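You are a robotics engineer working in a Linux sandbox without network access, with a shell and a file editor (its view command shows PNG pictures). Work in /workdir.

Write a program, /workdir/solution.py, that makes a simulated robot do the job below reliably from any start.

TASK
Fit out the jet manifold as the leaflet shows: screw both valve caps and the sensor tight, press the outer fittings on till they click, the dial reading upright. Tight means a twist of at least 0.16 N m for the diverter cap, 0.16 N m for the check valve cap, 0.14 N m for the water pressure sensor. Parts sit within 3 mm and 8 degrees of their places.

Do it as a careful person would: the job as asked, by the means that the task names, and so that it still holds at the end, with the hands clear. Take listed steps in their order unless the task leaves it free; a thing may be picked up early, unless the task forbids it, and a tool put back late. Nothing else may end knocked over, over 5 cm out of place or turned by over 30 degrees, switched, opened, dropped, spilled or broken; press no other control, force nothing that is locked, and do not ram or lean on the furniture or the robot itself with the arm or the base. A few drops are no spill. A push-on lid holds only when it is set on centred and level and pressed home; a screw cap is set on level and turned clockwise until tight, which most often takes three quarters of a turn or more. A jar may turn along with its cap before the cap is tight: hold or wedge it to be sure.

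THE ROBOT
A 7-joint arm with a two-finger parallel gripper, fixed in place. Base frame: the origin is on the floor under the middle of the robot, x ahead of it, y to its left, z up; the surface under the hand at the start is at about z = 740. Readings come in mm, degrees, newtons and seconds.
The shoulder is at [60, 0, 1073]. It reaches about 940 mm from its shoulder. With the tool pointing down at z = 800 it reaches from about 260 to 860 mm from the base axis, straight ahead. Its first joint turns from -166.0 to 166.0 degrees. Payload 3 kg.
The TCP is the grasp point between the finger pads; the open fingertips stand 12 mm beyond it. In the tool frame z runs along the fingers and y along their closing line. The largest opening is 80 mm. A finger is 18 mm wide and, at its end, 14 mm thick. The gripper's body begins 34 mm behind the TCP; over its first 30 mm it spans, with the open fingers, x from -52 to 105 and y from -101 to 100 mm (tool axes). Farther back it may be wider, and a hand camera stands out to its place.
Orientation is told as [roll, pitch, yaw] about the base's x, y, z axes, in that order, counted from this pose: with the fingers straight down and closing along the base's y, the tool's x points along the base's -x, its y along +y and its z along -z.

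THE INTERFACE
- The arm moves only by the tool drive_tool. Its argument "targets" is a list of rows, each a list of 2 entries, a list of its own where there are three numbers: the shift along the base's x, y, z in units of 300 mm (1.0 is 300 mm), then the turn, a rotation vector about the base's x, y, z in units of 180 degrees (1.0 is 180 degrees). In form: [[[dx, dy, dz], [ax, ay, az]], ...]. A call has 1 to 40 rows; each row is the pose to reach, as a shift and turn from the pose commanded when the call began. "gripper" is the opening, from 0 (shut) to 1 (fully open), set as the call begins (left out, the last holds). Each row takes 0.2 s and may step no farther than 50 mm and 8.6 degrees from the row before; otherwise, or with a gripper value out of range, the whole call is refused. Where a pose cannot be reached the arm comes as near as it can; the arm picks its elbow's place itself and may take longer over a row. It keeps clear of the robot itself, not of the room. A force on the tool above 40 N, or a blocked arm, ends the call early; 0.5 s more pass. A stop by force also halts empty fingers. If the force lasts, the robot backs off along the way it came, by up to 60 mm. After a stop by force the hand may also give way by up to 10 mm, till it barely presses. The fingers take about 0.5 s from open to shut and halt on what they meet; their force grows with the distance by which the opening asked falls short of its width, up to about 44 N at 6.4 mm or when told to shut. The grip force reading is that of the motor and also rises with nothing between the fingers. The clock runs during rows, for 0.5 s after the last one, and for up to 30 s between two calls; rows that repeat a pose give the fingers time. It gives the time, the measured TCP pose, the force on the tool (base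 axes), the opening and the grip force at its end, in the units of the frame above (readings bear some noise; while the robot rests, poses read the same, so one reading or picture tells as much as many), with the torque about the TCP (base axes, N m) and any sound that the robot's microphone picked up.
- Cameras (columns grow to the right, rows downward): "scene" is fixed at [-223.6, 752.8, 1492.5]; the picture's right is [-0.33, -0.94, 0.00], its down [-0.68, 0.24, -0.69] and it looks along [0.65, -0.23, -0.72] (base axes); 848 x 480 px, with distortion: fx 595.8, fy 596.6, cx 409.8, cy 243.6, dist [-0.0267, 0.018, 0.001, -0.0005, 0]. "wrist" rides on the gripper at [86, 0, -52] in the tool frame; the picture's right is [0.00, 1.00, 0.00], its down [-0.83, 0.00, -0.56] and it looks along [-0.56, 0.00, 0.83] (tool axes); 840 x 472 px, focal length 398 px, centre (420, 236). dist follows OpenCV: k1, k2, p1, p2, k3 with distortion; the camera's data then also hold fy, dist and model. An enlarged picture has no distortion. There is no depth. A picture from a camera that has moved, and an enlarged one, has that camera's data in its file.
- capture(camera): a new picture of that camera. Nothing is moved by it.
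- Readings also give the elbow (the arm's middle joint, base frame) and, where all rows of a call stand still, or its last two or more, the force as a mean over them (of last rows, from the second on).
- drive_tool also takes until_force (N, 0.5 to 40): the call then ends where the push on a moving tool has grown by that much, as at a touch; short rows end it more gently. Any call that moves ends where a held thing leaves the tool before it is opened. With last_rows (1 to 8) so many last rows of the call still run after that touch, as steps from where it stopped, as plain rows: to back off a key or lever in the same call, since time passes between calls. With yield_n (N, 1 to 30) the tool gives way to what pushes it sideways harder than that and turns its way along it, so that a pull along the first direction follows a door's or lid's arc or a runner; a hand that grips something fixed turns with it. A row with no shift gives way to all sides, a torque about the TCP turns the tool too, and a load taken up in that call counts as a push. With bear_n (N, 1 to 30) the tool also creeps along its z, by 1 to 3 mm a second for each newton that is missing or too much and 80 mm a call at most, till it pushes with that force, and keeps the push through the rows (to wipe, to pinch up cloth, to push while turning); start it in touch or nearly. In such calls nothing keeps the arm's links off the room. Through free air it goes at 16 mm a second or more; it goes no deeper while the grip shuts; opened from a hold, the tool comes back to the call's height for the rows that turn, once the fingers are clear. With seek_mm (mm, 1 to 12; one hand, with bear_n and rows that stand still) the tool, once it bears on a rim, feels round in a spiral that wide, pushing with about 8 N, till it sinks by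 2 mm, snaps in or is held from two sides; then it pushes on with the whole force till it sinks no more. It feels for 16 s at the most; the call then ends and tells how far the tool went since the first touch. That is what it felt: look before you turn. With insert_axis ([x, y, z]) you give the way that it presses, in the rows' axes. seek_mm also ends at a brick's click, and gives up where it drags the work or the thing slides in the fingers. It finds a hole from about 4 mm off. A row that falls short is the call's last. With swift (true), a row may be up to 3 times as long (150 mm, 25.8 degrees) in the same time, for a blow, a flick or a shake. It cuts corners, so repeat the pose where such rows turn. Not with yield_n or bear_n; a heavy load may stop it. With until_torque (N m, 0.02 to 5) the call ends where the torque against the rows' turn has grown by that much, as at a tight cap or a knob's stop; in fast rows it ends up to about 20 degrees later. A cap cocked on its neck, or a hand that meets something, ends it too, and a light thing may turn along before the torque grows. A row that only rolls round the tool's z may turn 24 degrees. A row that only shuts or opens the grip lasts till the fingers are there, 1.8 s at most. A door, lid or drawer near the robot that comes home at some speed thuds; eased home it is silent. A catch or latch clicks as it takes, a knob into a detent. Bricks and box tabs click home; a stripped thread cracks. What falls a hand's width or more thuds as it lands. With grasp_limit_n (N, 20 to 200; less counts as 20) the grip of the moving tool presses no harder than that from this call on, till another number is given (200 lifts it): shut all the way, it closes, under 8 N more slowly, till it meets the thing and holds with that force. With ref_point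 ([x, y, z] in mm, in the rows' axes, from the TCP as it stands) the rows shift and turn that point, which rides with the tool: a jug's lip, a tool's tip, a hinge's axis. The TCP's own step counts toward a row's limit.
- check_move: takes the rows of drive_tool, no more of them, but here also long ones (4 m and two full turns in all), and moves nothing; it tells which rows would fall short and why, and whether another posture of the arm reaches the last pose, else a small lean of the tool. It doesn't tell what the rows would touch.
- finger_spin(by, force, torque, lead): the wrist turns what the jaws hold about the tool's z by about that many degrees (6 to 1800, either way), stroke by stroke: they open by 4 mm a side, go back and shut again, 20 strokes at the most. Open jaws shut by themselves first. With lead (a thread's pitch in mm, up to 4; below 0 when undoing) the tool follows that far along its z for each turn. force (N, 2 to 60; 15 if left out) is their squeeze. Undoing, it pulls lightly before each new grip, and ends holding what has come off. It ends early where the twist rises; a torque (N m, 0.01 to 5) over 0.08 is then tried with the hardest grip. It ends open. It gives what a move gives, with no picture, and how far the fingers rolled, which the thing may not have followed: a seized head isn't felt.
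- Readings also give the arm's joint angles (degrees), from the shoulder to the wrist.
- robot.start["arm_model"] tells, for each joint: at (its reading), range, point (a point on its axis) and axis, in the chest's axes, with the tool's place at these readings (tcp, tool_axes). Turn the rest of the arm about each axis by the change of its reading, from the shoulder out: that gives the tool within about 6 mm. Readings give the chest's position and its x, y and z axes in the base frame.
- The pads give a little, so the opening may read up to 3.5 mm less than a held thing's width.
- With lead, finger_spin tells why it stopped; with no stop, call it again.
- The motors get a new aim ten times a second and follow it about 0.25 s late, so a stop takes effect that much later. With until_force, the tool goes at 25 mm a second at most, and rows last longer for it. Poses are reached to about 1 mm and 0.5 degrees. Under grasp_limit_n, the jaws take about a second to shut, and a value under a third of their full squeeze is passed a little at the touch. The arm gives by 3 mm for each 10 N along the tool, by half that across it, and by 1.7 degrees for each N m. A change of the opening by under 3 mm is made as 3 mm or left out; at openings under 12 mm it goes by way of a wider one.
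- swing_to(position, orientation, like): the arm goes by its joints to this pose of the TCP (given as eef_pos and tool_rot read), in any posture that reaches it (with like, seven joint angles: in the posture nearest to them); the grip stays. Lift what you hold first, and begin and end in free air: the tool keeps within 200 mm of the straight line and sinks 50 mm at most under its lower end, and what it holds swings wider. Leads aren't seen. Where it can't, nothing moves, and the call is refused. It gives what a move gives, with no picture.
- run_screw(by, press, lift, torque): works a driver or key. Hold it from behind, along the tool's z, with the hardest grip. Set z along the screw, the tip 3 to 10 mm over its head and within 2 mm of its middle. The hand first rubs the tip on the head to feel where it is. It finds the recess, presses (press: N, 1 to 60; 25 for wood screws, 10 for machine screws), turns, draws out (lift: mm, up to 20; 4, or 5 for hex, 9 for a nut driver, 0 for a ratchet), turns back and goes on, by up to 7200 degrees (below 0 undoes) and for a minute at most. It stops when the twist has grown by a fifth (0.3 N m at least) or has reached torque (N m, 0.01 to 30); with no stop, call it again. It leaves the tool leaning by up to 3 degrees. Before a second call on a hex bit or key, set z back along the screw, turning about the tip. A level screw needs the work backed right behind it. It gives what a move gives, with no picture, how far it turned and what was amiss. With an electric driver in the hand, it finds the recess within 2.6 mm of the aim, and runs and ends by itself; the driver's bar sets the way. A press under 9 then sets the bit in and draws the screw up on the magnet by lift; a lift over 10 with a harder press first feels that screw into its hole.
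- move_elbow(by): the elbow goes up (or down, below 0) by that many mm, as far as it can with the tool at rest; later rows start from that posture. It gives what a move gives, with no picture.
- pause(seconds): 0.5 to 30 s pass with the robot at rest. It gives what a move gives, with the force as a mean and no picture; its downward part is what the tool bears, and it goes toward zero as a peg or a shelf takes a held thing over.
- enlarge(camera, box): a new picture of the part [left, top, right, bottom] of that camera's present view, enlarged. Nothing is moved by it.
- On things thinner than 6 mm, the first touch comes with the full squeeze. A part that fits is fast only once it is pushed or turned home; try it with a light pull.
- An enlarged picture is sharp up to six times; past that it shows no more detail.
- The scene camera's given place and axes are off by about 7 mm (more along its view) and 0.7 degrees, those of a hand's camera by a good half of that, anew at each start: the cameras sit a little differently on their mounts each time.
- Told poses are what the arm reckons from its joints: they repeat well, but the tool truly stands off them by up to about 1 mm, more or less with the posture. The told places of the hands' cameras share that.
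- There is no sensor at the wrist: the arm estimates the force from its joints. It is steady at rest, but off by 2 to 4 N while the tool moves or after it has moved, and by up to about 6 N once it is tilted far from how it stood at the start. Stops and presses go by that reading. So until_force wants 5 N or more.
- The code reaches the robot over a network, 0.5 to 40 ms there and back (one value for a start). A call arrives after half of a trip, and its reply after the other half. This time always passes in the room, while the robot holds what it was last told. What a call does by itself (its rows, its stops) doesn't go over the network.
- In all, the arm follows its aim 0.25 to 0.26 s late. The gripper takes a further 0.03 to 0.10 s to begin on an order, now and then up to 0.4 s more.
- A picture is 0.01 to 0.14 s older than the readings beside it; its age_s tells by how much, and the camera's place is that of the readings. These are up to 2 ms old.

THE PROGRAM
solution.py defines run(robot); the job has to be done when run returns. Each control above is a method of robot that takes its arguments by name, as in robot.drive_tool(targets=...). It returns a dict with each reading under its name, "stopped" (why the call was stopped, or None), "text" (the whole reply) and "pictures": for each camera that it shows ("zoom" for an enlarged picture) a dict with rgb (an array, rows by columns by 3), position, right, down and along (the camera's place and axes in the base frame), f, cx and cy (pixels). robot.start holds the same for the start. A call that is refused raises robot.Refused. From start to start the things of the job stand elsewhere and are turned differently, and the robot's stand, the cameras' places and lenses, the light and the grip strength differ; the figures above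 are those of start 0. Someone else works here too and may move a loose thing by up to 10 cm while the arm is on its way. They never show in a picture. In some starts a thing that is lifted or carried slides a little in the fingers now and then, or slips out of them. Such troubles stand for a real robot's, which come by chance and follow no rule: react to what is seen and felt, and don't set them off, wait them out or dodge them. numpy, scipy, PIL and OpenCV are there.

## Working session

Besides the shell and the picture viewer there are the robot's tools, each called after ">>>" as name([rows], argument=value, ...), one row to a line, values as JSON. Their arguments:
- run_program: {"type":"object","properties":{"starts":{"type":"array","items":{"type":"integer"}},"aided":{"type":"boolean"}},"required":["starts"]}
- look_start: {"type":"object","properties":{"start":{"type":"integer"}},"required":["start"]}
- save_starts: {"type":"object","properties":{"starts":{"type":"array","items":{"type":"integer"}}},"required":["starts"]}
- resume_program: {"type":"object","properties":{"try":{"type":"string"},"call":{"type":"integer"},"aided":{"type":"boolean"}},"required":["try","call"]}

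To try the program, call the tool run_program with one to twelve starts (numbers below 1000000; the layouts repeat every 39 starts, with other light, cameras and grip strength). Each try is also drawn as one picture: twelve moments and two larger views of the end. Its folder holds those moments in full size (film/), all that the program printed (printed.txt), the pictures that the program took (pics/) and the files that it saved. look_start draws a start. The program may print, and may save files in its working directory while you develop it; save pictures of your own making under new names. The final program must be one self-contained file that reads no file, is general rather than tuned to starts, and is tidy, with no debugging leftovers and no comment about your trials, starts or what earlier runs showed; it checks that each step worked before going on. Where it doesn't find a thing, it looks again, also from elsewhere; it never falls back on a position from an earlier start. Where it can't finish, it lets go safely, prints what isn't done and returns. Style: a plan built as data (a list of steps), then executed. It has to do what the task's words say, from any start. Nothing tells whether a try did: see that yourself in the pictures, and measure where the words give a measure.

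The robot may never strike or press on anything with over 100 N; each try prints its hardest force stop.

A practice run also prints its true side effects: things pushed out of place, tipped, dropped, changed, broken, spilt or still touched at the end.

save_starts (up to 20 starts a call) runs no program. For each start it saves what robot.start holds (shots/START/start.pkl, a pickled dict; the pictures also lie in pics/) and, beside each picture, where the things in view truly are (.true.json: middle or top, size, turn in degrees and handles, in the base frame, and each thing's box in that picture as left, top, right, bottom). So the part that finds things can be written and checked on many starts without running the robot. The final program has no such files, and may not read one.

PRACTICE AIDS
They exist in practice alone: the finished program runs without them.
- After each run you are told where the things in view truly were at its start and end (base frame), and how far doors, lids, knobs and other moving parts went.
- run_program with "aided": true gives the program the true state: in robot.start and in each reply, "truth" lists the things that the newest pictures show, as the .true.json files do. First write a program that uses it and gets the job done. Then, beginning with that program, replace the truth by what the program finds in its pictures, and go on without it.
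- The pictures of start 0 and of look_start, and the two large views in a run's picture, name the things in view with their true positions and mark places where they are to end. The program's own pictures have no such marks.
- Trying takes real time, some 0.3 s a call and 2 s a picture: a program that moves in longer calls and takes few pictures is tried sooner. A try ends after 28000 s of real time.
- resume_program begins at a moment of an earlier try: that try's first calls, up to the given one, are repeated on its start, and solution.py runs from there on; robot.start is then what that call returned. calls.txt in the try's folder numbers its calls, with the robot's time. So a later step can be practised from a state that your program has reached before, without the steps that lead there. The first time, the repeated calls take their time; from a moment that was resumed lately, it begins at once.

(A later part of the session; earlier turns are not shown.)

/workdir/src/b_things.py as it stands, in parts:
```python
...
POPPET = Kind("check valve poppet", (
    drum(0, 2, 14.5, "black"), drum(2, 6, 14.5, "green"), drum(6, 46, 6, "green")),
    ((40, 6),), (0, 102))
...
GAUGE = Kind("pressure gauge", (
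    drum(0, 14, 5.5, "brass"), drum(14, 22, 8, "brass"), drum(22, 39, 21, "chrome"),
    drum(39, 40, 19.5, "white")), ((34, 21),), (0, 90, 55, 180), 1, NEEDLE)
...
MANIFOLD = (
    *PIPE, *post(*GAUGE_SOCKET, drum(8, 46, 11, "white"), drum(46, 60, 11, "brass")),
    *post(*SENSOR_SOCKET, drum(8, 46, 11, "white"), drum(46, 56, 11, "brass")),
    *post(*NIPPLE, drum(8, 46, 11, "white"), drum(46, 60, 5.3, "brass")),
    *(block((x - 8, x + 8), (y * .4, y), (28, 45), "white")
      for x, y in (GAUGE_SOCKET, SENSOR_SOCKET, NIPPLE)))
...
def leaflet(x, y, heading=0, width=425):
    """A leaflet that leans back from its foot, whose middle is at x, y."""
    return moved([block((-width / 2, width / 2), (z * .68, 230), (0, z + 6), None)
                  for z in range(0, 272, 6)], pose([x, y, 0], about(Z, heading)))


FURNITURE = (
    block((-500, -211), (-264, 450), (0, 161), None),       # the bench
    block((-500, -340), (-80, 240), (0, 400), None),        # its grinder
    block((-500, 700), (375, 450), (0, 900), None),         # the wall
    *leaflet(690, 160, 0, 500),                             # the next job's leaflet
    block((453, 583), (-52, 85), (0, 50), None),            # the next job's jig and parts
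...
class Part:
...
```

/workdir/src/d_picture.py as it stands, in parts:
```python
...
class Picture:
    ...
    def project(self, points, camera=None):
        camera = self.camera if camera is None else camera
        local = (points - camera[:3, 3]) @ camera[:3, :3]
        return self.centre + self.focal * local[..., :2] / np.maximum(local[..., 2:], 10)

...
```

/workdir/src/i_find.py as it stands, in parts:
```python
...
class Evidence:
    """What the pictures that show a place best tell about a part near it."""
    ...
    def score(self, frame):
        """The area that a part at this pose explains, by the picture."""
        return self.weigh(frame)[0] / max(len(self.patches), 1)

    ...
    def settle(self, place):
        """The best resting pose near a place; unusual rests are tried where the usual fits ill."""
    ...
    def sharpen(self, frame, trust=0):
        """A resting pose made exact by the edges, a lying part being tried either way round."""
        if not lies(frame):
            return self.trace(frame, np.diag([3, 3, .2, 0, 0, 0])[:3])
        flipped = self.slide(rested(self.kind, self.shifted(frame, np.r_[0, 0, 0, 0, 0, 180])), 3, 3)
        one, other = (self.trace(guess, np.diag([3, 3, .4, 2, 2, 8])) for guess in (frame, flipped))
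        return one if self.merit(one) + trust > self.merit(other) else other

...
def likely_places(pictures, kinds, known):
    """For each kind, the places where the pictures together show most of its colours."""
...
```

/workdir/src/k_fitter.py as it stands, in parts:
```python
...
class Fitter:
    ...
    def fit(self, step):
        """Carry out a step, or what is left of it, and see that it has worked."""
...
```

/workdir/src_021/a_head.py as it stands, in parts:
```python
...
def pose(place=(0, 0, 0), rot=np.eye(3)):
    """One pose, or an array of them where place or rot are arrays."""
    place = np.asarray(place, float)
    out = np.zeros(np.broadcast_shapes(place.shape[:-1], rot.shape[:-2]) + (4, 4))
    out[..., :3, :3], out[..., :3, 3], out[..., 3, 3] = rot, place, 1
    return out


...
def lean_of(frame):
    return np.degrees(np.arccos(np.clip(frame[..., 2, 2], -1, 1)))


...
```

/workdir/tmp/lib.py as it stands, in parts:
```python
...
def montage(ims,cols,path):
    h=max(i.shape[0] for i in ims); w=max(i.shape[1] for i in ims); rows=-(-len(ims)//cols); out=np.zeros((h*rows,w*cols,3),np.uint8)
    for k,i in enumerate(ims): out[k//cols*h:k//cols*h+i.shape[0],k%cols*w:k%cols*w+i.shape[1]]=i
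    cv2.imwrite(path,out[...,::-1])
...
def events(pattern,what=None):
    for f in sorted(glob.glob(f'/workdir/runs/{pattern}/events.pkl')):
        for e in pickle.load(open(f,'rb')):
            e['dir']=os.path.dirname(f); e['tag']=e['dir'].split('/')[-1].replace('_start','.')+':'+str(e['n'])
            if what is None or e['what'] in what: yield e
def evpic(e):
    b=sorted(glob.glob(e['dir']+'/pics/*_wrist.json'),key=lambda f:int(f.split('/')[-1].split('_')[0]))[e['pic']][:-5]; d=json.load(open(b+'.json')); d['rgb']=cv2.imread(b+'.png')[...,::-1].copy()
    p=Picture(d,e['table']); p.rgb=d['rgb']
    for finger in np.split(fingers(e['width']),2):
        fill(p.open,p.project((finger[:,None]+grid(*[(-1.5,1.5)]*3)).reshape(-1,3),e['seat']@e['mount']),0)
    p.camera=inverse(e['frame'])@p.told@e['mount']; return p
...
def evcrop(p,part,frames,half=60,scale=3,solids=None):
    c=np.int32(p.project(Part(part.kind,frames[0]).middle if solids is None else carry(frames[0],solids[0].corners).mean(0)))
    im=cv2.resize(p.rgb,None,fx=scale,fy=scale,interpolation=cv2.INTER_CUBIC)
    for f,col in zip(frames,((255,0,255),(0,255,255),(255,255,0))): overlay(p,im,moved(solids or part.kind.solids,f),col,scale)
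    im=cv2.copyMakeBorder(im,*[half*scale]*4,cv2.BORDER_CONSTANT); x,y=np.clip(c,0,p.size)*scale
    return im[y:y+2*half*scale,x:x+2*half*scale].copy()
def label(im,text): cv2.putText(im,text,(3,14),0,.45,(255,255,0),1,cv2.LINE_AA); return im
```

>>> run_program(starts=[0,3,22,4,11,12,15,16,17], aided=true)

```text
start 0: the program ran to its end; ended at 1154 s after 620 calls; force stops 0; side effects: none; picture: runs/022_start0/film.png
truly, at the start (base frame, mm): diverter gate middle [402.0, 418.0, 778.0], turned -41.0 degrees; stem gland middle [275.0, 752.0, 751.0], turned -131.0 degrees; check valve poppet middle [103.0, 568.0, 763.0], turned 103.0 degrees; coil spring middle [358.0, 812.0, 759.0], turned 131.0 degrees; diverter cap middle [417.0, 308.0, 748.0], turned -163.0 degrees; valve handwheel middle [174.0, 715.0, 752.0], turned -72.0 degrees; check valve cap middle [240.0, 583.0, 755.0], turned -135.0 degrees; hose barb middle [337.0, 457.0, 751.0], turned 104.0 degrees; hose barb middle [211.0, 453.0, 751.0], turned 14.0 degrees; hose barb middle [592.0, 548.0, 751.0], turned 38.0 degrees; blanking stopper middle [502.0, 492.0, 752.0], turned 143.0 degrees; pressure gauge middle [662.0, 592.0, 760.0], turned 123.0 degrees; water pressure sensor middle [297.0, 643.0, 763.0], turned 59.0 degrees; drain cap middle [515.0, 361.0, 750.0], turned -69.0 degrees; small capacitor middle [560.0, 282.0, 772.0], turned -45.0 degrees; capacitor boot middle [597.0, 230.0, 751.0], turned -45.0 degrees
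truly, at the end (base frame, mm): stem gland middle [339.0, 673.0, 811.0], turned 138.0 degrees; diverter cap middle [339.0, 673.0, 808.0], turned 154.0 degrees; valve handwheel middle [339.0, 673.0, 836.0], turned -43.0 degrees; check valve cap middle [384.0, 627.0, 815.0], turned -102.0 degrees; hose barb middle [439.0, 572.0, 824.0], turned -106.0 degrees; hose barb middle [415.0, 596.0, 824.0], turned -105.0 degrees; hose barb middle [487.0, 524.0, 824.0], turned -105.0 degrees; blanking stopper middle [463.0, 548.0, 816.0], turned -135.0 degrees; pressure gauge middle [464.0, 621.0, 806.0], turned -44.0 degrees; water pressure sensor middle [416.0, 525.0, 811.0], turned -89.0 degrees; drain cap middle [452.0, 489.0, 796.0], turned 37.0 degrees; gauge stand middle [537.0, 647.0, 748.0], turned -45.0 degrees; small capacitor middle [560.0, 282.0, 772.0], turned -45.0 degrees; capacitor boot middle [597.0, 230.0, 751.0], turned -45.0 degrees; manifold leaflet middle [559.0, 847.0, 873.0], turned -45.0 degrees
fitted 14 cpu 131

start 3: the program ran to its end; ended at 1196 s after 643 calls; force stops 0; side effects: none; picture: runs/022_start3/film.png
truly, at the start (base frame, mm): diverter gate middle [281.0, 751.0, 778.0], turned -35.0 degrees; stem gland middle [416.0, 746.0, 751.0], turned -39.0 degrees; check valve poppet middle [303.0, 836.0, 763.0], turned -48.0 degrees; coil spring middle [128.0, 696.0, 759.0], turned 66.0 degrees; diverter cap middle [525.0, 471.0, 748.0], turned -154.0 degrees; valve handwheel middle [314.0, 549.0, 752.0], turned -101.0 degrees; check valve cap middle [195.0, 680.0, 755.0], turned 119.0 degrees; hose barb middle [84.0, 546.0, 751.0], turned 144.0 degrees; hose barb middle [270.0, 430.0, 751.0], turned -108.0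 degrees; hose barb middle [383.0, 402.0, 751.0], turned -92.0 degrees; blanking stopper middle [617.0, 408.0, 752.0], turned -42.0 degrees; pressure gauge middle [233.0, 604.0, 760.0], turned -62.0 degrees; water pressure sensor middle [528.0, 342.0, 755.0], turned 121.0 degrees; drain cap middle [565.0, 538.0, 750.0], turned 96.0 degrees
truly, at the end (base frame, mm): stem gland middle [339.0, 673.0, 811.0], turned 143.0 degrees; diverter cap middle [339.0, 672.0, 808.0], turned 163.0 degrees; valve handwheel middle [339.0, 673.0, 836.0], turned -137.0 degrees; check valve cap middle [384.0, 627.0, 815.0], turned -31.0 degrees; hose barb middle [487.0, 524.0, 824.0], turned -168.0 degrees; hose barb middle [439.0, 572.0, 824.0], turned -105.0 degrees; hose barb middle [415.0, 596.0, 824.0], turned -104.0 degrees; blanking stopper middle [463.0, 548.0, 816.0], turned -106.0 degrees; pressure gauge middle [464.0, 621.0, 806.0], turned -48.0 degrees; water pressure sensor middle [416.0, 525.0, 811.0], turned -93.0 degrees; drain cap middle [452.0, 489.0, 796.0], turned 20.0 degrees; gauge stand middle [537.0, 647.0, 748.0], turned -45.0 degrees; small capacitor middle [560.0, 281.0, 772.0], turned -45.0 degrees; capacitor boot middle [598.0, 230.0, 751.0], turned -45.0 degrees; manifold leaflet middle [584.0, 821.0, 873.0], turned -45.0 degrees
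truly, parts that move: bench grinder switch turns from -7 (shut) to 7 (open) degrees: -7 at the start, -7 to -7 on the way, -7 at the end; bench grinder wheels turns from 0 (shut) to 180 (open) degrees: 0 at the start, 0 to 0 on the way, 0 at the end
fitted 14 cpu 120

start 22: the program ran to its end; ended at 1217 s after 671 calls; force stops 0; side effects: none; picture: runs/022_start22/film.png
truly, at the start (base frame, mm): diverter gate middle [779.0, 105.0, 778.0], turned -58.0 degrees; stem gland middle [435.0, 228.0, 751.0], turned 149.0 degrees; check valve poppet middle [674.0, 240.0, 763.0], turned 30.0 degrees; coil spring middle [627.0, 223.0, 759.0], turned 15.0 degrees; diverter cap middle [618.0, -130.0, 748.0], turned -96.0 degrees; valve handwheel middle [745.0, 272.0, 752.0], turned 148.0 degrees; check valve cap middle [525.0, 11.0, 755.0], turned 123.0 degrees; hose barb middle [784.0, -141.0, 751.0], turned 11.0 degrees; hose barb middle [689.0, -167.0, 751.0], turned 8.0 degrees; hose barb middle [450.0, 113.0, 751.0], turned 57.0 degrees; blanking stopper middle [550.0, -61.0, 752.0], turned 108.0 degrees; pressure gauge middle [743.0, 205.0, 760.0], turned 3.0 degrees; water pressure sensor middle [767.0, -223.0, 755.0], turned -154.0 degrees; drain cap middle [420.0, -56.0, 750.0], turned 149.0 degrees; bench grinder switch middle [673.0, 630.0, 928.0], turned to -7.0 degrees (shut -7.0, open 7.0); bench grinder wheels middle [748.0, 630.0, 1025.0], turned to 0.0 degrees (shut 0.0, open 180.0)
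truly, at the end (base frame, mm): diverter cap middle [665.0, 136.0, 808.0], turned -47.0 degrees; check valve cap middle [665.0, 72.0, 815.0], turned -54.0 degrees; hose barb middle [665.0, -74.0, 824.0], turned 149.0 degrees; hose barb middle [665.0, 28.0, 824.0], turned -149.0 degrees; hose barb middle [665.0, -6.0, 824.0], turned -148.0 degrees; blanking stopper middle [665.0, -40.0, 816.0], turned -150.0 degrees; pressure gauge middle [717.0, 11.0, 806.0], turned -90.0 degrees; water pressure sensor middle [615.0, -23.0, 811.0], turned -119.0 degrees; drain cap middle [615.0, -74.0, 796.0], turned 14.0 degrees; gauge stand middle [787.0, -22.0, 748.0], turned -90.0 degrees; small capacitor middle [545.0, -297.0, 772.0], turned -90.0 degrees; manifold leaflet middle [944.0, 68.0, 873.0], turned -90.0 degrees
truly, parts that move: bench grinder switch turns from -7 (shut) to 7 (open) degrees: -7 at the start, -7 to -7 on the way, -7 at the end; bench grinder wheels turns from 0 (shut) to 180 (open) degrees: 0 at the start, 0 to 0 on the way, 0 at the end
check valve poppet: the arm fell short
hose barb: the hose barb is not where it was
fitted 14 cpu 119

start 4: the program ran to its end; ended at 1283 s after 683 calls; force stops 0; side effects: none; picture: runs/022_start4/film.png
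truly, at the start (base frame, mm): diverter gate middle [434.0, 111.0, 778.0], turned 113.0 degrees; stem gland middle [543.0, 113.0, 751.0], turned -123.0 degrees; check valve poppet middle [746.0, 252.0, 763.0], turned 94.0 degrees; coil spring middle [781.0, 162.0, 759.0], turned -18.0 degrees; diverter cap middle [631.0, -161.0, 748.0], turned -125.0 degrees; valve handwheel middle [804.0, 231.0, 752.0], turned 4.0 degrees; check valve cap middle [422.0, 222.0, 755.0], turned 122.0 degrees; hose barb middle [601.0, 296.0, 751.0], turned 145.0 degrees; hose barb middle [500.0, -96.0, 751.0], turned -4.0 degrees; hose barb middle [547.0, 234.0, 751.0], turned 95.0 degrees; blanking stopper middle [739.0, -137.0, 752.0], turned -63.0 degrees; pressure gauge middle [531.0, 28.0, 760.0], turned -163.0 degrees; water pressure sensor middle [718.0, -197.0, 755.0], turned -99.0 degrees; drain cap middle [809.0, -216.0, 750.0], turned -98.0 degrees; small capacitor middle [545.0, -297.0, 772.0], turned -90.0 degrees; capacitor boot middle [535.0, -360.0, 751.0], turned -90.0 degrees
truly, at the end (base frame, mm): diverter cap middle [665.0, 136.0, 808.0], turned 104.0 degrees; check valve cap middle [665.0, 72.0, 815.0], turned 34.0 degrees; hose barb middle [665.0, -6.0, 824.0], turned -155.0 degrees; hose barb middle [665.0, 28.0, 824.0], turned -150.0 degrees; hose barb middle [665.0, -74.0, 824.0], turned 149.0 degrees; blanking stopper middle [665.0, -40.0, 816.0], turned -150.0 degrees; pressure gauge middle [717.0, 11.0, 806.0], turned -93.0 degrees; water pressure sensor middle [615.0, -23.0, 811.0], turned -150.0 degrees; drain cap middle [615.0, -74.0, 796.0], turned -69.0 degrees; gauge stand middle [787.0, -22.0, 748.0], turned -90.0 degrees; small capacitor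 middle [545.0, -297.0, 772.0], turned -90.0 degrees; manifold leaflet middle [944.0, 68.0, 873.0], turned -90.0 degrees
diverter gate: the hose barb sits badly in the fingers
hose barb: the hose barb is not where it was
fitted 14 cpu 157

start 11: the program ran to its end; ended at 1134 s after 612 calls; force stops 0; side effects: none; picture: runs/022_start11/film.png
truly, at the start (base frame, mm): diverter gate middle [495.0, 92.0, 778.0], turned -165.0 degrees; stem gland middle [674.0, 121.0, 751.0], turned -106.0 degrees; check valve poppet middle [577.0, 60.0, 763.0], turned -100.0 degrees; coil spring middle [555.0, -56.0, 759.0], turned -157.0 degrees; diverter cap middle [699.0, -243.0, 748.0], turned -28.0 degrees; valve handwheel middle [697.0, 187.0, 752.0], turned 90.0 degrees; check valve cap middle [454.0, -84.0, 755.0], turned 131.0 degrees; hose barb middle [686.0, -329.0, 751.0], turned 35.0 degrees; hose barb middle [580.0, -325.0, 751.0], turned -76.0 degrees; hose barb middle [440.0, -190.0, 751.0], turned 39.0 degrees; blanking stopper middle [801.0, -233.0, 752.0], turned 135.0 degrees; pressure gauge middle [794.0, -83.0, 763.0], turned -91.0 degrees; water pressure sensor middle [542.0, -202.0, 755.0], turned 174.0 degrees; drain cap middle [506.0, 16.0, 750.0], turned 110.0 degrees
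truly, at the end (base frame, mm): stem gland middle [665.0, 36.0, 811.0], turned -166.0 degrees; diverter cap middle [665.0, 36.0, 808.0], turned 4.0 degrees; check valve cap middle [665.0, -28.0, 815.0], turned 88.0 degrees; hose barb middle [665.0, -106.0, 824.0], turned -148.0 degrees; hose barb middle [665.0, -174.0, 824.0], turned -150.0 degrees; hose barb middle [665.0, -72.0, 824.0], turned -151.0 degrees; blanking stopper middle [665.0, -140.0, 816.0], turned -180.0 degrees; pressure gauge middle [717.0, -89.0, 806.0], turned -91.0 degrees; water pressure sensor middle [615.0, -123.0, 811.0], turned -148.0 degrees; drain cap middle [615.0, -174.0, 796.0], turned -10.0 degrees; gauge stand middle [794.0, -119.0, 748.0], turned -91.0 degrees; small capacitor middle [545.0, -397.0, 772.0], turned -90.0 degrees; manifold leaflet middle [948.0, -70.0, 873.0], turned -90.0 degrees
fitted 14 cpu 101

start 12: the program ran to its end; ended at 1236 s after 666 calls; force stops 0; side effects: none; picture: runs/022_start12/film.png
truly, at the start (base frame, mm): diverter gate middle [95.0, 630.0, 778.0], turned 69.0 degrees; stem gland middle [168.0, 659.0, 751.0], turned -69.0 degrees; check valve poppet middle [193.0, 728.0, 763.0], turned -136.0 degrees; coil spring middle [350.0, 795.0, 759.0], turned -7.0 degrees; diverter cap middle [645.0, 435.0, 748.0], turned 79.0 degrees; valve handwheel middle [291.0, 756.0, 752.0], turned 1.0 degrees; check valve cap middle [314.0, 402.0, 755.0], turned 169.0 degrees; hose barb middle [449.0, 726.0, 751.0], turned 36.0 degrees; hose barb middle [231.0, 585.0, 751.0], turned 86.0 degrees; hose barb middle [574.0, 347.0, 751.0], turned 55.0 degrees; blanking stopper middle [273.0, 524.0, 752.0], turned -109.0 degrees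; pressure gauge middle [514.0, 482.0, 760.0], turned -67.0 degrees; water pressure sensor middle [436.0, 413.0, 755.0], turned 140.0 degrees; drain cap middle [639.0, 564.0, 750.0], turned 105.0 degrees; small capacitor middle [560.0, 282.0, 772.0], turned -45.0 degrees; capacitor boot middle [597.0, 230.0, 751.0], turned -45.0 degrees
truly, at the end (base frame, mm): stem gland middle [339.0, 673.0, 811.0], turned 3.0 degrees; diverter cap middle [339.0, 673.0, 808.0], turned -144.0 degrees; valve handwheel middle [339.0, 673.0, 836.0], turned -89.0 degrees; check valve cap middle [384.0, 627.0, 815.0], turned 143.0 degrees; hose barb middle [415.0, 596.0, 824.0], turned -164.0 degrees; hose barb middle [439.0, 572.0, 824.0], turned -104.0 degrees; hose barb middle [487.0, 524.0, 824.0], turned -106.0 degrees; blanking stopper middle [463.0, 548.0, 816.0], turned -105.0 degrees; pressure gauge middle [464.0, 621.0, 806.0], turned -46.0 degrees; water pressure sensor middle [416.0, 525.0, 811.0], turned -116.0 degrees; drain cap middle [452.0, 489.0, 796.0], turned 121.0 degrees; gauge stand middle [537.0, 647.0, 748.0], turned -45.0 degrees; small capacitor middle [560.0, 282.0, 772.0], turned -45.0 degrees; capacitor boot middle [597.0, 230.0, 751.0], turned -45.0 degrees; manifold leaflet middle [588.0, 812.0, 873.0], turned -44.0 degrees; water slinger middle [641.0, 186.0, 745.0], turned -45.0 degrees
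truly, parts that move: bench grinder wheels turns from 0 (shut) to 180 (open) degrees: 0 at the start, 0 to 0 on the way, 0 at the end
diverter gate: the coil spring is not where it was
fitted 14 cpu 149

start 15: the program ran to its end; ended at 1206 s after 732 calls; force stops 0; side effects: none; picture: runs/022_start15/film.png
truly, at the start (base frame, mm): diverter gate middle [177.0, 487.0, 778.0], turned 24.0 degrees; stem gland middle [286.0, 683.0, 751.0], turned -20.0 degrees; check valve poppet middle [187.0, 669.0, 763.0], turned -72.0 degrees; coil spring middle [438.0, 316.0, 759.0], turned -160.0 degrees; diverter cap middle [644.0, 377.0, 748.0], turned 172.0 degrees; valve handwheel middle [358.0, 757.0, 752.0], turned 165.0 degrees; check valve cap middle [275.0, 424.0, 755.0], turned -135.0 degrees; hose barb middle [266.0, 529.0, 751.0], turned -59.0 degrees; hose barb middle [487.0, 392.0, 751.0], turned 103.0 degrees; hose barb middle [406.0, 451.0, 751.0], turned -9.0 degrees; blanking stopper middle [534.0, 351.0, 752.0], turned -124.0 degrees; pressure gauge middle [596.0, 504.0, 760.0], turned -145.0 degrees; water pressure sensor middle [487.0, 692.0, 755.0], turned -93.0 degrees; drain cap middle [538.0, 452.0, 750.0], turned -164.0 degrees
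truly, at the end (base frame, mm): stem gland middle [374.0, 637.0, 811.0], turned -65.0 degrees; check valve poppet middle [121.0, 476.0, 750.0], turned 88.0 degrees; coil spring middle [438.0, 316.0, 759.0], turned -160.0 degrees; diverter cap middle [374.0, 637.0, 808.0], turned -154.0 degrees; valve handwheel middle [374.0, 638.0, 836.0], turned -31.0 degrees; check valve cap middle [275.0, 424.0, 755.0], turned -135.0 degrees; hose barb middle [266.0, 529.0, 751.0], turned -59.0 degrees; hose barb middle [487.0, 392.0, 751.0], turned 103.0 degrees; hose barb middle [406.0, 451.0, 751.0], turned -9.0 degrees; blanking stopper middle [534.0, 351.0, 752.0], turned -124.0 degrees; pressure gauge middle [639.0, 509.0, 755.0], turned -130.0 degrees; water pressure sensor middle [420.0, 189.0, 755.0], turned 1.0 degrees; drain cap middle [538.0, 452.0, 750.0], turned -164.0 degrees; gauge stand middle [572.0, 612.0, 748.0], turned -45.0 degrees; small capacitor middle [595.0, 246.0, 772.0], turned -45.0 degrees; manifold leaflet middle [617.0, 764.0, 873.0], turned -46.0 degrees
truly, parts that move: bench grinder switch turns from -7 (shut) to 7 (open) degrees: -7 at the start, -7 to -7 on the way, -7 at the end; bench grinder wheels turns from 0 (shut) to 180 (open) degrees: 0 at the start, 0 to 0 on the way, 0 at the end
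check valve poppet: the held thing left the tool; the commanded pose is now the measured one
check valve poppet: found no way to bring the check valve poppet to its place
check valve poppet: the check valve poppet is not to be seen
check valve poppet: the check valve poppet is not to be seen
check valve poppet: the check valve poppet is not to be seen
check valve poppet: the check valve poppet is not to be seen
check valve poppet: the check valve poppet is not to be seen
check valve poppet: the check valve poppet is not to be seen
check valve poppet: the check valve poppet is not to be seen
gave up on the check valve poppet; not done: check valve poppet, coil spring, check valve cap, hose barb, hose barb, blanking stopper, hose barb, pressure gauge, water pressure sensor, drain cap
fitted 4 cpu 274

start 16: the program ran to its end; ended at 1120 s after 601 calls; force stops 0; side effects: none; picture: runs/022_start16/film.png
truly, at the start (base frame, mm): diverter gate middle [617.0, 204.0, 778.0], turned -132.0 degrees; stem gland middle [518.0, 53.0, 751.0], turned 76.0 degrees; check valve poppet middle [584.0, 12.0, 763.0], turned 4.0 degrees; coil spring middle [457.0, 87.0, 759.0], turned -144.0 degrees; diverter cap middle [657.0, -197.0, 748.0], turned -175.0 degrees; valve handwheel middle [840.0, 208.0, 752.0], turned -131.0 degrees; check valve cap middle [528.0, -213.0, 755.0], turned -2.0 degrees; hose barb middle [594.0, -106.0, 751.0], turned 113.0 degrees; hose barb middle [784.0, -190.0, 751.0], turned -165.0 degrees; hose barb middle [617.0, 87.0, 751.0], turned -151.0 degrees; blanking stopper middle [677.0, -289.0, 752.0], turned -104.0 degrees; pressure gauge middle [805.0, 67.0, 760.0], turned 131.0 degrees; water pressure sensor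 middle [783.0, -10.0, 763.0], turned -87.0 degrees; drain cap middle [622.0, -55.0, 750.0], turned 29.0 degrees; small capacitor middle [595.0, -347.0, 772.0], turned -90.0 degrees
truly, at the end (base frame, mm): stem gland middle [715.0, 85.0, 811.0], turned -15.0 degrees; diverter cap middle [715.0, 86.0, 808.0], turned -129.0 degrees; valve handwheel middle [715.0, 85.0, 836.0], turned 0.0 degrees; check valve cap middle [715.0, 22.0, 815.0], turned 30.0 degrees; hose barb middle [715.0, -22.0, 824.0], turned -151.0 degrees; hose barb middle [715.0, -56.0, 824.0], turned -149.0 degrees; hose barb middle [715.0, -124.0, 824.0], turned 149.0 degrees; blanking stopper middle [715.0, -90.0, 816.0], turned -150.0 degrees; pressure gauge middle [767.0, -39.0, 806.0], turned -90.0 degrees; water pressure sensor middle [665.0, -73.0, 811.0], turned -112.0 degrees; drain cap middle [665.0, -124.0, 796.0], turned 75.0 degrees; gauge stand middle [837.0, -72.0, 748.0], turned -90.0 degrees; small capacitor middle [595.0, -347.0, 772.0], turned -90.0 degrees; manifold leaflet middle [983.0, -33.0, 873.0], turned -90.0 degrees
truly, parts that move: bench grinder switch turns from -7 (shut) to 7 (open) degrees: -7 at the start, -7 to -7 on the way, -7 at the end
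fitted 14 cpu 104

start 17: the program ran to its end; ended at 1243 s after 656 calls; force stops 0; side effects: none; picture: runs/022_start17/film.png
truly, at the start (base frame, mm): diverter gate middle [429.0, 57.0, 778.0], turned -97.0 degrees; stem gland middle [786.0, 166.0, 751.0], turned -164.0 degrees; check valve poppet middle [735.0, 243.0, 763.0], turned 66.0 degrees; coil spring middle [650.0, 203.0, 759.0], turned -34.0 degrees; diverter cap middle [470.0, -229.0, 748.0], turned -36.0 degrees; valve handwheel middle [601.0, 274.0, 752.0], turned 160.0 degrees; check valve cap middle [458.0, 255.0, 755.0], turned -66.0 degrees; hose barb middle [750.0, 102.0, 751.0], turned 175.0 degrees; hose barb middle [654.0, -165.0, 751.0], turned -119.0 degrees; hose barb middle [577.0, 42.0, 751.0], turned 169.0 degrees; blanking stopper middle [554.0, -113.0, 752.0], turned -45.0 degrees; pressure gauge middle [669.0, -247.0, 760.0], turned 11.0 degrees; water pressure sensor middle [546.0, 97.0, 755.0], turned 52.0 degrees; drain cap middle [512.0, 106.0, 750.0], turned 135.0 degrees; small capacitor middle [545.0, -297.0, 772.0], turned -90.0 degrees; capacitor boot middle [535.0, -360.0, 751.0], turned -90.0 degrees
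truly, at the end (base frame, mm): stem gland middle [665.0, 136.0, 811.0], turned -44.0 degrees; diverter cap middle [665.0, 136.0, 808.0], turned -62.0 degrees; valve handwheel middle [666.0, 136.0, 836.0], turned -90.0 degrees; check valve cap middle [665.0, 72.0, 815.0], turned -109.0 degrees; hose barb middle [665.0, 28.0, 824.0], turned 1.0 degrees; hose barb middle [665.0, -74.0, 824.0], turned 149.0 degrees; hose barb middle [665.0, -6.0, 824.0], turned -143.0 degrees; blanking stopper middle [665.0, -40.0, 816.0], turned -149.0 degrees; pressure gauge middle [717.0, 11.0, 806.0], turned -88.0 degrees; water pressure sensor middle [615.0, -23.0, 811.0], turned 74.0 degrees; drain cap middle [615.0, -74.0, 796.0], turned 16.0 degrees; gauge stand middle [787.0, -22.0, 748.0], turned -90.0 degrees; small capacitor middle [545.0, -297.0, 772.0], turned -90.0 degrees; capacitor boot middle [535.0, -360.0, 751.0], turned -90.0 degrees; manifold leaflet middle [944.0, 68.0, 873.0], turned -90.0 degrees; water slinger middle [535.0, -422.0, 745.0], turned -90.0 degrees
truly, parts that move: bench grinder switch turns from -7 (shut) to 7 (open) degrees: -7 at the start, -7 to -7 on the way, -7 at the end
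fitted 14 cpu 121
```

```bash
cd /workdir; sort -n tmp/mem.txt | tail -1; pkill -f "free -m"; for s in 22 4 12 15; do echo == $s; grep -E "MISHAP|missing|stock|  !|short|unclear" runs/022_start$s/log.txt | grep -v "sank and" | cut -c1-240 | head -24; done; grep -c unclear runs/022*/log.txt; grep -h " slid " runs/022*/log.txt | awk '$6-$5>0.045' | cut -c1-100
```

```text
2571
== 22
33 43s p11 stock 14
184 363s p30 short [-1.8  2.6 -3.6] 4.792 [ 60.   0. 129.] [  8.  27.  -0. 114.   1.  39.  68.] [-0. -2. -1.]
184 363s p30 MISHAP the arm fell short
213 392s p38 stock 14
299 606s p48 MISHAP the hose barb is not where it was
328 637s p56 stock 14
== 4
33 46s p11 stock 14
48 94s p14 MISHAP the hose barb sits badly in the fingers
84 161s p23 stock 14
359 727s p57 MISHAP the hose barb is not where it was
388 762s p65 stock 14
== 12
33 42s p11 stock 14
37 76s p12 MISHAP the coil spring is not where it was
66 111s p20 stock 14
== 15
33 41s p11 stock 14
198 391s p33   ! swing_to thud the held thing left the tool; the commanded pose is now the measured one
198 391s p33 MISHAP the held thing left the tool; the commanded pose is now the measured one
227 424s p41 stock 14 poppet(-97.3 -30.4 12.2)err(3.4 0.3 0.9) tilt 102/103 OFF
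355 621s p62 MISHAP found no way to bring the check valve poppet to its place
384 655s p70 missing 1
408 695s p78 stock 13
408 695s p78 MISHAP the check valve poppet is not to be seen
437 737s p86 missing 1
461 776s p94 stock 13
461 776s p94 MISHAP the check valve poppet is not to be seen
490 818s p102 missing 1
514 859s p110 stock 13
514 859s p110 MISHAP the check valve poppet is not to be seen
543 901s p118 missing 1
567 941s p126 stock 13
567 941s p126 MISHAP the check valve poppet is not to be seen
596 986s p134 missing 1
620 1027s p142 stock 13
620 1027s p142 MISHAP the check valve poppet is not to be seen
650 1068s p150 missing 1
674 1108s p158 stock 13
674 1108s p158 MISHAP the check valve poppet is not to be seen
704 1151s p166 missing 1
runs/022_start0/log.txt:0
runs/022_start11/log.txt:0
runs/022_start12/log.txt:0
runs/022_start15/log.txt:0
runs/022_start16/log.txt:0
runs/022_start17/log.txt:0
runs/022_start22/log.txt:0
runs/022_start3/log.txt:0
runs/022_start4/log.txt:0
68 135s p17 slid 0.07428128 0.1227153 [-4.5 -0.6  3.   1. ]
113 200s p24 slid 0.30834594 0.38883135 [ 3.5  0.6  4.  -1. ]
542 962s p79 slid 0.23731673 0.38653365 [ 3.2  0.6 -1.  -1. ]
48 94s p14 slid 0.09569448 0.22304578 [-4.2 -0.3  1.   9. ]
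```

```bash
cd /workdir; awk '$1>=5 && $1<=75' runs/022_start15/log.txt | cut -c1-170 | head -30;  echo ...; awk '$1>=215 && $1<=330' runs/022_start15/log.txt | cut -c1-200 | head -40
```

```text
33 41s p11 calibrate 0.445 0.533
33 41s p11 leaflet [ 81. 167.  -1.] 0.6379518
33 41s p11 stock 14
33 41s p11 ahead water pressure sensor
37 78s p12 look sensor at(38.2 121.4 15.1) h9 moved(-0.5 0.4 -0.0)(0.0 -0.4 0.4) err(0.5 -0.2 0.0) tilt 90/89 0.58 0.40
41 91s p13 look sensor at(38.8 121.8 15.1) h9 moved(0.0 0.7 0.0)(0.1 -0.2 -0.7) err(-0.5 -0.4 -0.0) tilt 90/89 0.58 0.35
45 95s p14 reach sensor at(38.8 121.9 15.0) h9  err(-0.6 -0.5 -0.1) tilt 90/90 0.46 0.30
46 97s p14 shut sensor at(38.8 121.9 15.0) h9  err(0.6 0.3 0.0) tilt 90/90 30.20 30.00
52 106s p15 slid 0.19303115 0.18958367 [-3.2  0.  13.  -9. ]
52 106s p15 hover sensor at(349.7 -289.9 45.2) h8 moved(0.0 0.0 0.0)(0.0 0.1 -0.0) err(0.3 0.4 -0.8) tilt 91/90 0.25
54 110s p15 down sensor at(350.4 -289.9 14.9) h8  err(-0.2 -0.1 -0.1) tilt 91/90 -0.11
57 112s p15 choose diverter gate [2.2]
61 122s p16 look r gate at(-33.5 -245.8 21.7) h0 moved(-0.3 0.2 0.0)(0.0 0.0 0.0) err(0.1 -0.6 0.5) tilt 0/0 spin -2 0.50 0.49
65 126s p17 reach r gate at(-33.6 -245.6 21.4) h0  err(0.3 -0.6 0.2) tilt 0/0 spin -2 0.53 0.46
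65 126s p17 spin r gate at(-33.6 -245.6 21.4) h0 moved(-0.0 -0.0 -0.0)(-0.6 -0.3 -175.0) err(0.3 -0.6 0.2) tilt 0/0 spin 3 0.07
66 127s p17 shut r gate at(-33.6 -245.6 21.4) h0  err(0.3 -0.6 -0.8) tilt 0/0 spin -2 10.00 10.00
72 133s p18 slid 0.23015969 0.23015969 [0.2 0.6 0.  0. ]
72 133s p18 hover r gate at(0.5 -0.1 108.8) h0 moved(-0.3 0.1 -0.2)(-0.0 -0.3 0.0) err(0.3 -0.3 -0.4) tilt 1/0 spin -1 0.45
73 134s p18 entry r gate at(0.4 0.1 97.8) h0  err(0.7 0.4 -0.4) tilt 1/0 spin -1
74 140s p18 touch r gate at(0.2 0.1 42.5) h0  err(1.4 -0.2 -0.7) tilt 0/0 spin -1 20.77 22.50 0.00
...
227 424s p41 stock 14 poppet(-97.3 -30.4 12.2)err(3.4 0.3 0.9) tilt 102/103 OFF
227 424s p41 choose check valve poppet [inf]
227 424s p41 detours [35.3]
231 447s p42 look poppet at(-97.8 -33.7 12.2) h12 moved(-3.3 0.3 -0.6)(-0.0 0.6 -0.0) err(-0.2 0.3 0.5) tilt 102/103 0.63 0.25
235 451s p43 reach poppet at(-97.4 -34.1 11.8) h12  err(0.1 -0.2 0.1) tilt 102/103 0.74 0.37
236 453s p43 shut poppet at(-97.4 -34.1 11.8) h12  err(1.0 0.3 0.2) tilt 102/103 28.70 29.00
242 462s p44 slid 0.18318367 0.17856328 [ 0.2  0.6 11.   7. ]
242 462s p44 hover poppet at(-60.2 -289.8 42.1) h11 moved(0.3 0.0 0.5)(-0.0 -0.3 0.0) err(1.2 0.7 -0.4) tilt 103/102 0.42
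244 467s p44 down poppet at(-59.9 -289.3 11.6) h11  err(0.7 0.6 0.1) tilt 102/102 -0.61
247 470s p44 choose check valve poppet [inf]
247 470s p44 detours [28.7]
251 480s p45 look poppet at(-63.3 -289.6 12.4) h3 moved(2.6 2.2 0.1)(-0.0 -0.1 1.2) err(-0.9 -0.7 0.7) tilt 102/102 0.53 0.39
255 484s p46 reach poppet at(-62.9 -289.1 13.0) h3  err(-0.3 -0.9 1.2) tilt 102/103 0.58 0.38
256 485s p46 shut poppet at(-62.9 -289.1 13.0) h3  err(-1.3 0.1 0.2) tilt 102/103 11.90 12.00
260 488s p47 slid 0.096103944 0.100168206 [-0.2  0.6 13.   7. ]
260 488s p47 hover poppet at(-59.8 -289.9 41.8) h4 moved(0.0 -0.0 0.0)(0.0 -0.2 -0.0) err(-0.7 0.1 0.1) tilt 101/102 0.20
262 492s p47 down poppet at(-60.4 -289.5 11.8) h3  err(-0.9 0.4 0.1) tilt 102/103 -0.64
265 495s p47 choose check valve poppet [inf]
265 495s p47 detours [28.]
269 505s p48 look poppet at(-61.6 -288.9 12.5) h3 moved(0.4 1.2 -0.0)(-0.0 0.0 0.2) err(-1.2 -0.9 0.8) tilt 102/102 0.53 0.39
273 509s p49 reach poppet at(-61.0 -288.3 13.2) h3  err(-0.5 -0.9 1.6) tilt 102/102 0.61 0.40
274 510s p49 shut poppet at(-61.0 -288.3 13.2) h3  err(-1.4 0.1 0.5) tilt 101/102 11.90 12.00
278 513s p50 slid 0.100540236 0.09498954 [  0.    0.6  13.  -14. ]
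278 513s p50 hover poppet at(-60.2 -289.9 41.8) h3 moved(0.1 0.0 0.1)(-0.0 -0.4 0.0) err(-1.0 0.8 1.1) tilt 101/102 0.20
280 518s p50 down poppet at(-60.8 -289.7 12.3) h3  err(-1.3 0.2 0.6) tilt 102/102 -0.04
283 520s p50 choose check valve poppet [inf]
283 520s p50 detours [28.]
287 530s p51 look poppet at(-63.2 -291.5 12.4) h3 moved(3.0 0.4 0.2)(0.0 -0.1 -0.5) err(-4.3 -1.1 0.5) tilt 102/102 OFF 0.52 0.36
291 534s p52 reach poppet at(-63.2 -291.4 12.3) h3  err(-4.2 -1.2 0.4) tilt 102/102 OFF 0.53 0.22
292 535s p52 shut poppet at(-63.2 -291.4 12.3) h3  err(-4.2 -0.2 -0.6) tilt 101/102 OFF 11.90 12.00
296 538s p53 slid 0.09521123 0.10012344 [-1.   0.6  7.   1. ]
296 538s p53 hover poppet at(-60.3 -290.1 42.2) h3 moved(0.0 0.0 0.0)(-0.0 -0.2 0.0) err(-5.2 -0.1 -0.7) tilt 101/102 OFF 0.18
298 542s p53 down poppet at(-60.1 -289.9 11.1) h3  err(-4.9 -0.1 -0.7) tilt 102/102 OFF -1.22
301 545s p53 choose check valve poppet [inf]
301 545s p53 detours [28.]
305 555s p54 look poppet at(-58.3 -287.4 12.4) h3 moved(-3.1 0.5 -0.1)(-0.1 0.1 1.3) err(-1.9 -0.8 0.7) tilt 102/102 0.52 0.39
309 559s p55 reach poppet at(-58.0 -287.1 12.8) h3  err(-1.4 -0.7 0.9) tilt 102/104 0.61 0.34
310 560s p55 shut poppet at(-58.0 -287.1 12.8) h3  err(-1.4 0.2 -0.1) tilt 101/104 11.90 12.00
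314 563s p56 slid 0.0975262 0.10464457 [-0.5  0.6 13.   9. ]
314 563s p56 hover poppet at(-60.1 -289.9 42.0) h5 moved(-0.0 0.0 -0.0)(-0.0 0.1 0.0) err(-1.9 -0.1 0.3) tilt 99/102 0.14
```

```bash
cd /workdir; awk '$1>=180 && $1<=200' runs/022_start15/log.txt | cut -c1-200;  awk '$1>=340 && $1<=356' runs/022_start15/log.txt | cut -c1-200; echo; awk '$1>=170 && $1<=184' runs/022_start22/log.txt | cut -c1-200; echo; awk '$1>=33 && $1<=60' runs/022_start4/log.txt | cut -c1-200; ls runs/022_start15/pics | tail -3; python3 - <<'E'
import cv2,glob,numpy as np
fs=sorted(glob.glob('/workdir/runs/022_start15/pics/*_wrist.png'),key=lambda f:int(f.split('/')[-1].split('_')[0]))
ims=[cv2.imread(fs[k]) for k in (33,35,36,38,64,66)]
cv2.imwrite('/workdir/tmp/o.png',np.vstack([np.hstack(ims[k:k+2]) for k in (0,2,4)]))
E
```

```text
180 370s p30 pressed 15.0 84.8 [-5. -9. 25.] -1
186 375s p31 inspect dwheel at(-0.2 0.0 99.8) h6  err(-0.1 0.3 0.6) tilt 0/0 spin 14 0.60 0.51 0.48
186 375s p31 choose check valve poppet [4.]
190 381s p32 look poppet at(-157.9 -109.4 15.3) h12 moved(-2.4 0.7 0.5)(0.0 0.0 0.0) err(3.4 0.1 -0.7) tilt 0/0 OFF 0.61 0.50
194 385s p33 reach poppet at(-157.9 -109.6 14.7) h12  err(3.2 -0.1 -1.3) tilt 0/0 OFF 0.65 0.44
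195 387s p33 shut poppet at(-157.9 -109.6 14.7) h12  err(2.4 -0.6 -1.1) tilt 0/0 11.90 12.00
198 391s p33   ! swing_to thud the held thing left the tool; the commanded pose is now the measured one
198 391s p33 MISHAP the held thing left the tool; the commanded pose is now the measured one
341 606s p60 look poppet at(-59.0 -287.8 12.3) h3 moved(-2.4 0.8 -0.1)(-0.1 0.1 1.6) err(-2.6 -1.1 0.5) tilt 102/102 0.48 0.39
345 610s p61 reach poppet at(-58.8 -287.5 12.5) h3  err(-2.4 -1.1 0.8) tilt 102/102 0.55 0.32
346 611s p61 shut poppet at(-58.8 -287.5 12.5) h3  err(-2.3 -0.1 -0.2) tilt 101/102 11.90 12.00
350 614s p62 slid 0.093268916 0.09570703 [-1.   0.6  5.   1. ]
350 614s p62 hover poppet at(-60.0 -290.1 42.3) h3 moved(-0.1 -0.0 -0.1)(0.0 0.6 -0.0) err(-2.0 0.0 -0.3) tilt 102/102 0.27
352 618s p62 down poppet at(-60.4 -289.6 12.2) h2  err(-1.9 0.4 0.5) tilt 102/102 -0.11
355 621s p62 MISHAP found no way to bring the check valve poppet to its place

170 330s p29 reach poppet at(-103.2 10.3 14.6) h0  err(0.9 -1.0 -0.7) tilt 0/0 0.65 0.42
171 331s p29 shut poppet at(-103.2 10.3 14.6) h0  err(0.3 -0.3 -0.7) tilt 2/0 12.20 12.00
177 337s p30 slid 0.25650483 0.25650483 [-0.2  0.3  1.   1. ]
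177 337s p30 hover poppet at(63.8 -0.4 104.6) h0 moved(-0.2 0.0 0.0)(0.0 -0.2 0.0) err(0.4 -0.8 -1.8) tilt 2/0 0.64
178 338s p30 entry poppet at(63.7 0.1 91.6) h0  err(1.4 -0.8 -0.8) tilt 2/0
179 339s p30 touch poppet at(64.6 0.5 83.6) h0  err(1.1 -0.3 -0.8) tilt 1/0 68.33 43.00 0.00
180 340s p30 touch poppet at(64.6 -0.0 83.7) h0  err(0.9 0.2 -0.7) tilt 1/0 68.43 43.00 0.00
181 359s p30   seek the tool went since the first touch: [-0.2, 5.0, 0.1]
181 359s p30 touch poppet at(59.7 0.1 52.6) h0  err(-1.7 -1.3 -1.8) tilt 8/0 37.33 43.00 1.00
184 363s p30 short [-1.8  2.6 -3.6] 4.792 [ 60.   0. 129.] [  8.  27.  -0. 114.   1.  39.  68.] [-0. -2. -1.]
184 363s p30 MISHAP the arm fell short

33 46s p11 calibrate 0.511 0.569
33 46s p11 leaflet [ 69. 184.  -0.] 0.65207267
33 46s p11 stock 14
33 46s p11 ahead hose barb
37 82s p12 look e barb at(-158.3 -65.6 11.9) h8 moved(0.5 0.5 -0.0)(-0.2 0.8 0.3) err(0.7 0.5 0.6) tilt 96/97 0.70 0.48
41 86s p13 reach e barb at(-158.2 -65.6 11.9) h8  err(0.6 0.5 0.6) tilt 96/98 0.68 0.50
42 88s p13 shut e barb at(-158.2 -65.6 11.9) h8  err(-6.6 7.3 1.0) tilt 99/98 OFF 19.90 24.00
48 94s p14 slid 0.09569448 0.22304578 [-4.2 -0.3  1.   9. ]
48 94s p14 hover e barb at(347.3 -240.0 41.8) h8 moved(-0.1 0.0 0.1)(0.0 0.9 0.0) err(-3.8 3.0 0.8) tilt 98/106 OFF 0.69
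48 94s p14 MISHAP the hose barb sits badly in the fingers
53 110s p15 slid 0.2189673 0.2189673 [ 0.5  0.3 -1.   1. ]
53 110s p15 hover e barb at(346.9 -240.2 56.6) h8 moved(0.0 0.0 0.3)(0.0 0.2 0.0) err(-3.5 2.8 0.5) tilt 98/106 OFF 0.66
779_wrist.png
782_wrist.json
782_wrist.png
```

View /workdir/tmp/o.png

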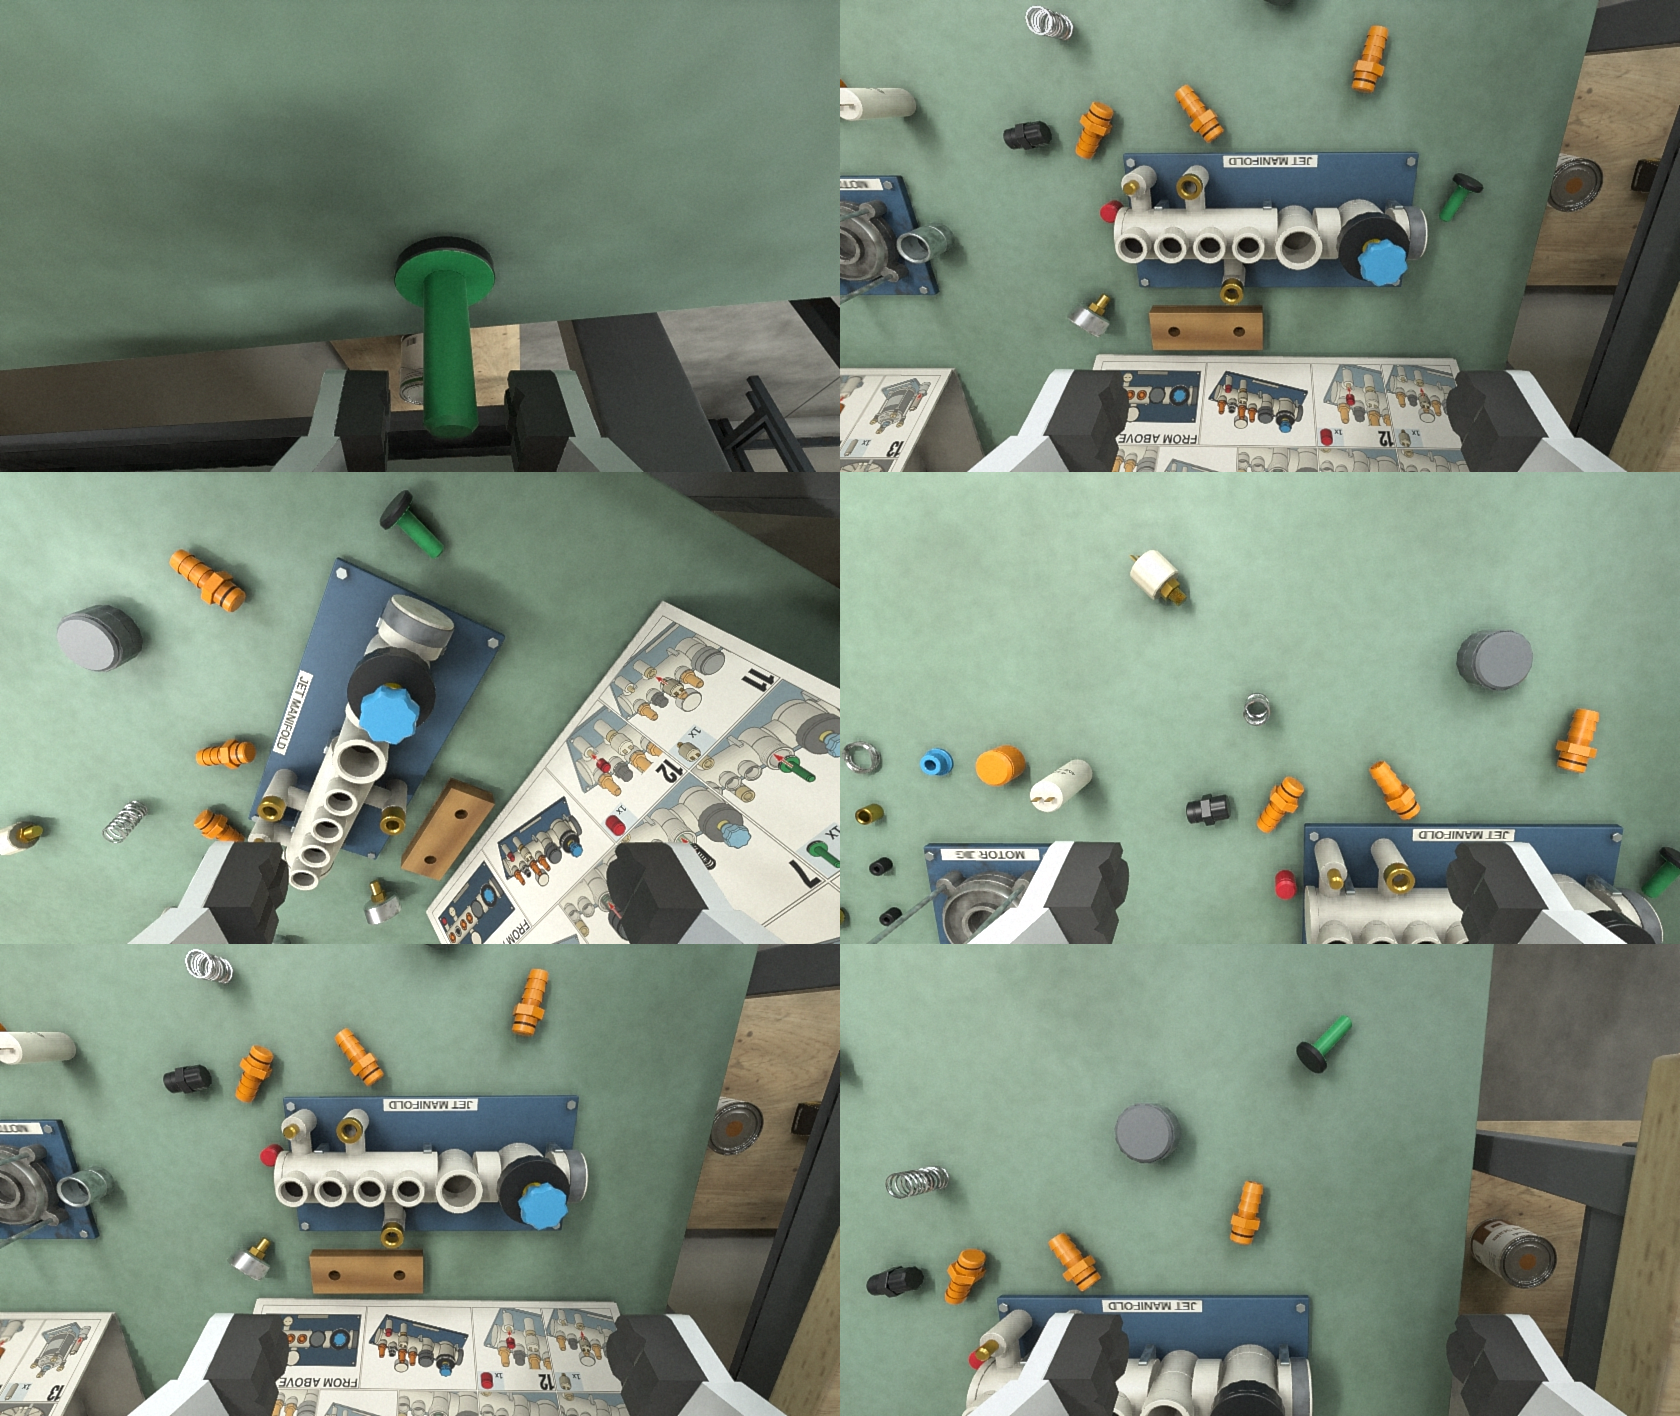

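```bash
cd /workdir; cat > tmp/v10.py <<'E'
exec(open('/workdir/tmp/lib.py').read())
E=list(events('022_start15')); e=dict(E[0]); ims=[]
for k in range(0,35):
    e['pic']=k; e['width']=80; p=evpic(e); c=p.project(np.array([251,70,20.]))
    if (c>5).all() and (c<p.size-5).all() and (np.array([251,70,20.])-p.camera[:3,3])@p.camera[:3,2]>30:
        ims.append(label(evcrop(p,Part(GAUGE,pose()),[pose((251,63,0))],half=70,scale=2),str(k)))
montage(ims,6,'tmp/o.png')
# the missed poppet
e=dict(E[-1]); P=[]
for k in range(64,71): e['pic']=k; e['width']=80; P.append(evpic(e))
known=[*MANIFOLD,*FURNITURE,*leaflet(81,167)]
L=likely_places(P,{POPPET},known)[POPPET]; print(L)
ev=Evidence(P,POPPET,np.array([-60,-290,15.]),known); fr=ev.settle(np.array([-60,-290,15.])); print(len(ev.patches),lean_of(fr),ev.score(fr),ev.fit(fr)); f,pl=ev.sharpen(fr); print(pl,ev.fit(f))
E
python3 tmp/v10.py
```

```text
[[ -68. -296.]]
2 102.0 308.8450911962074 0.4151208523742831
0.5060465308385067 0.407376725489987
```

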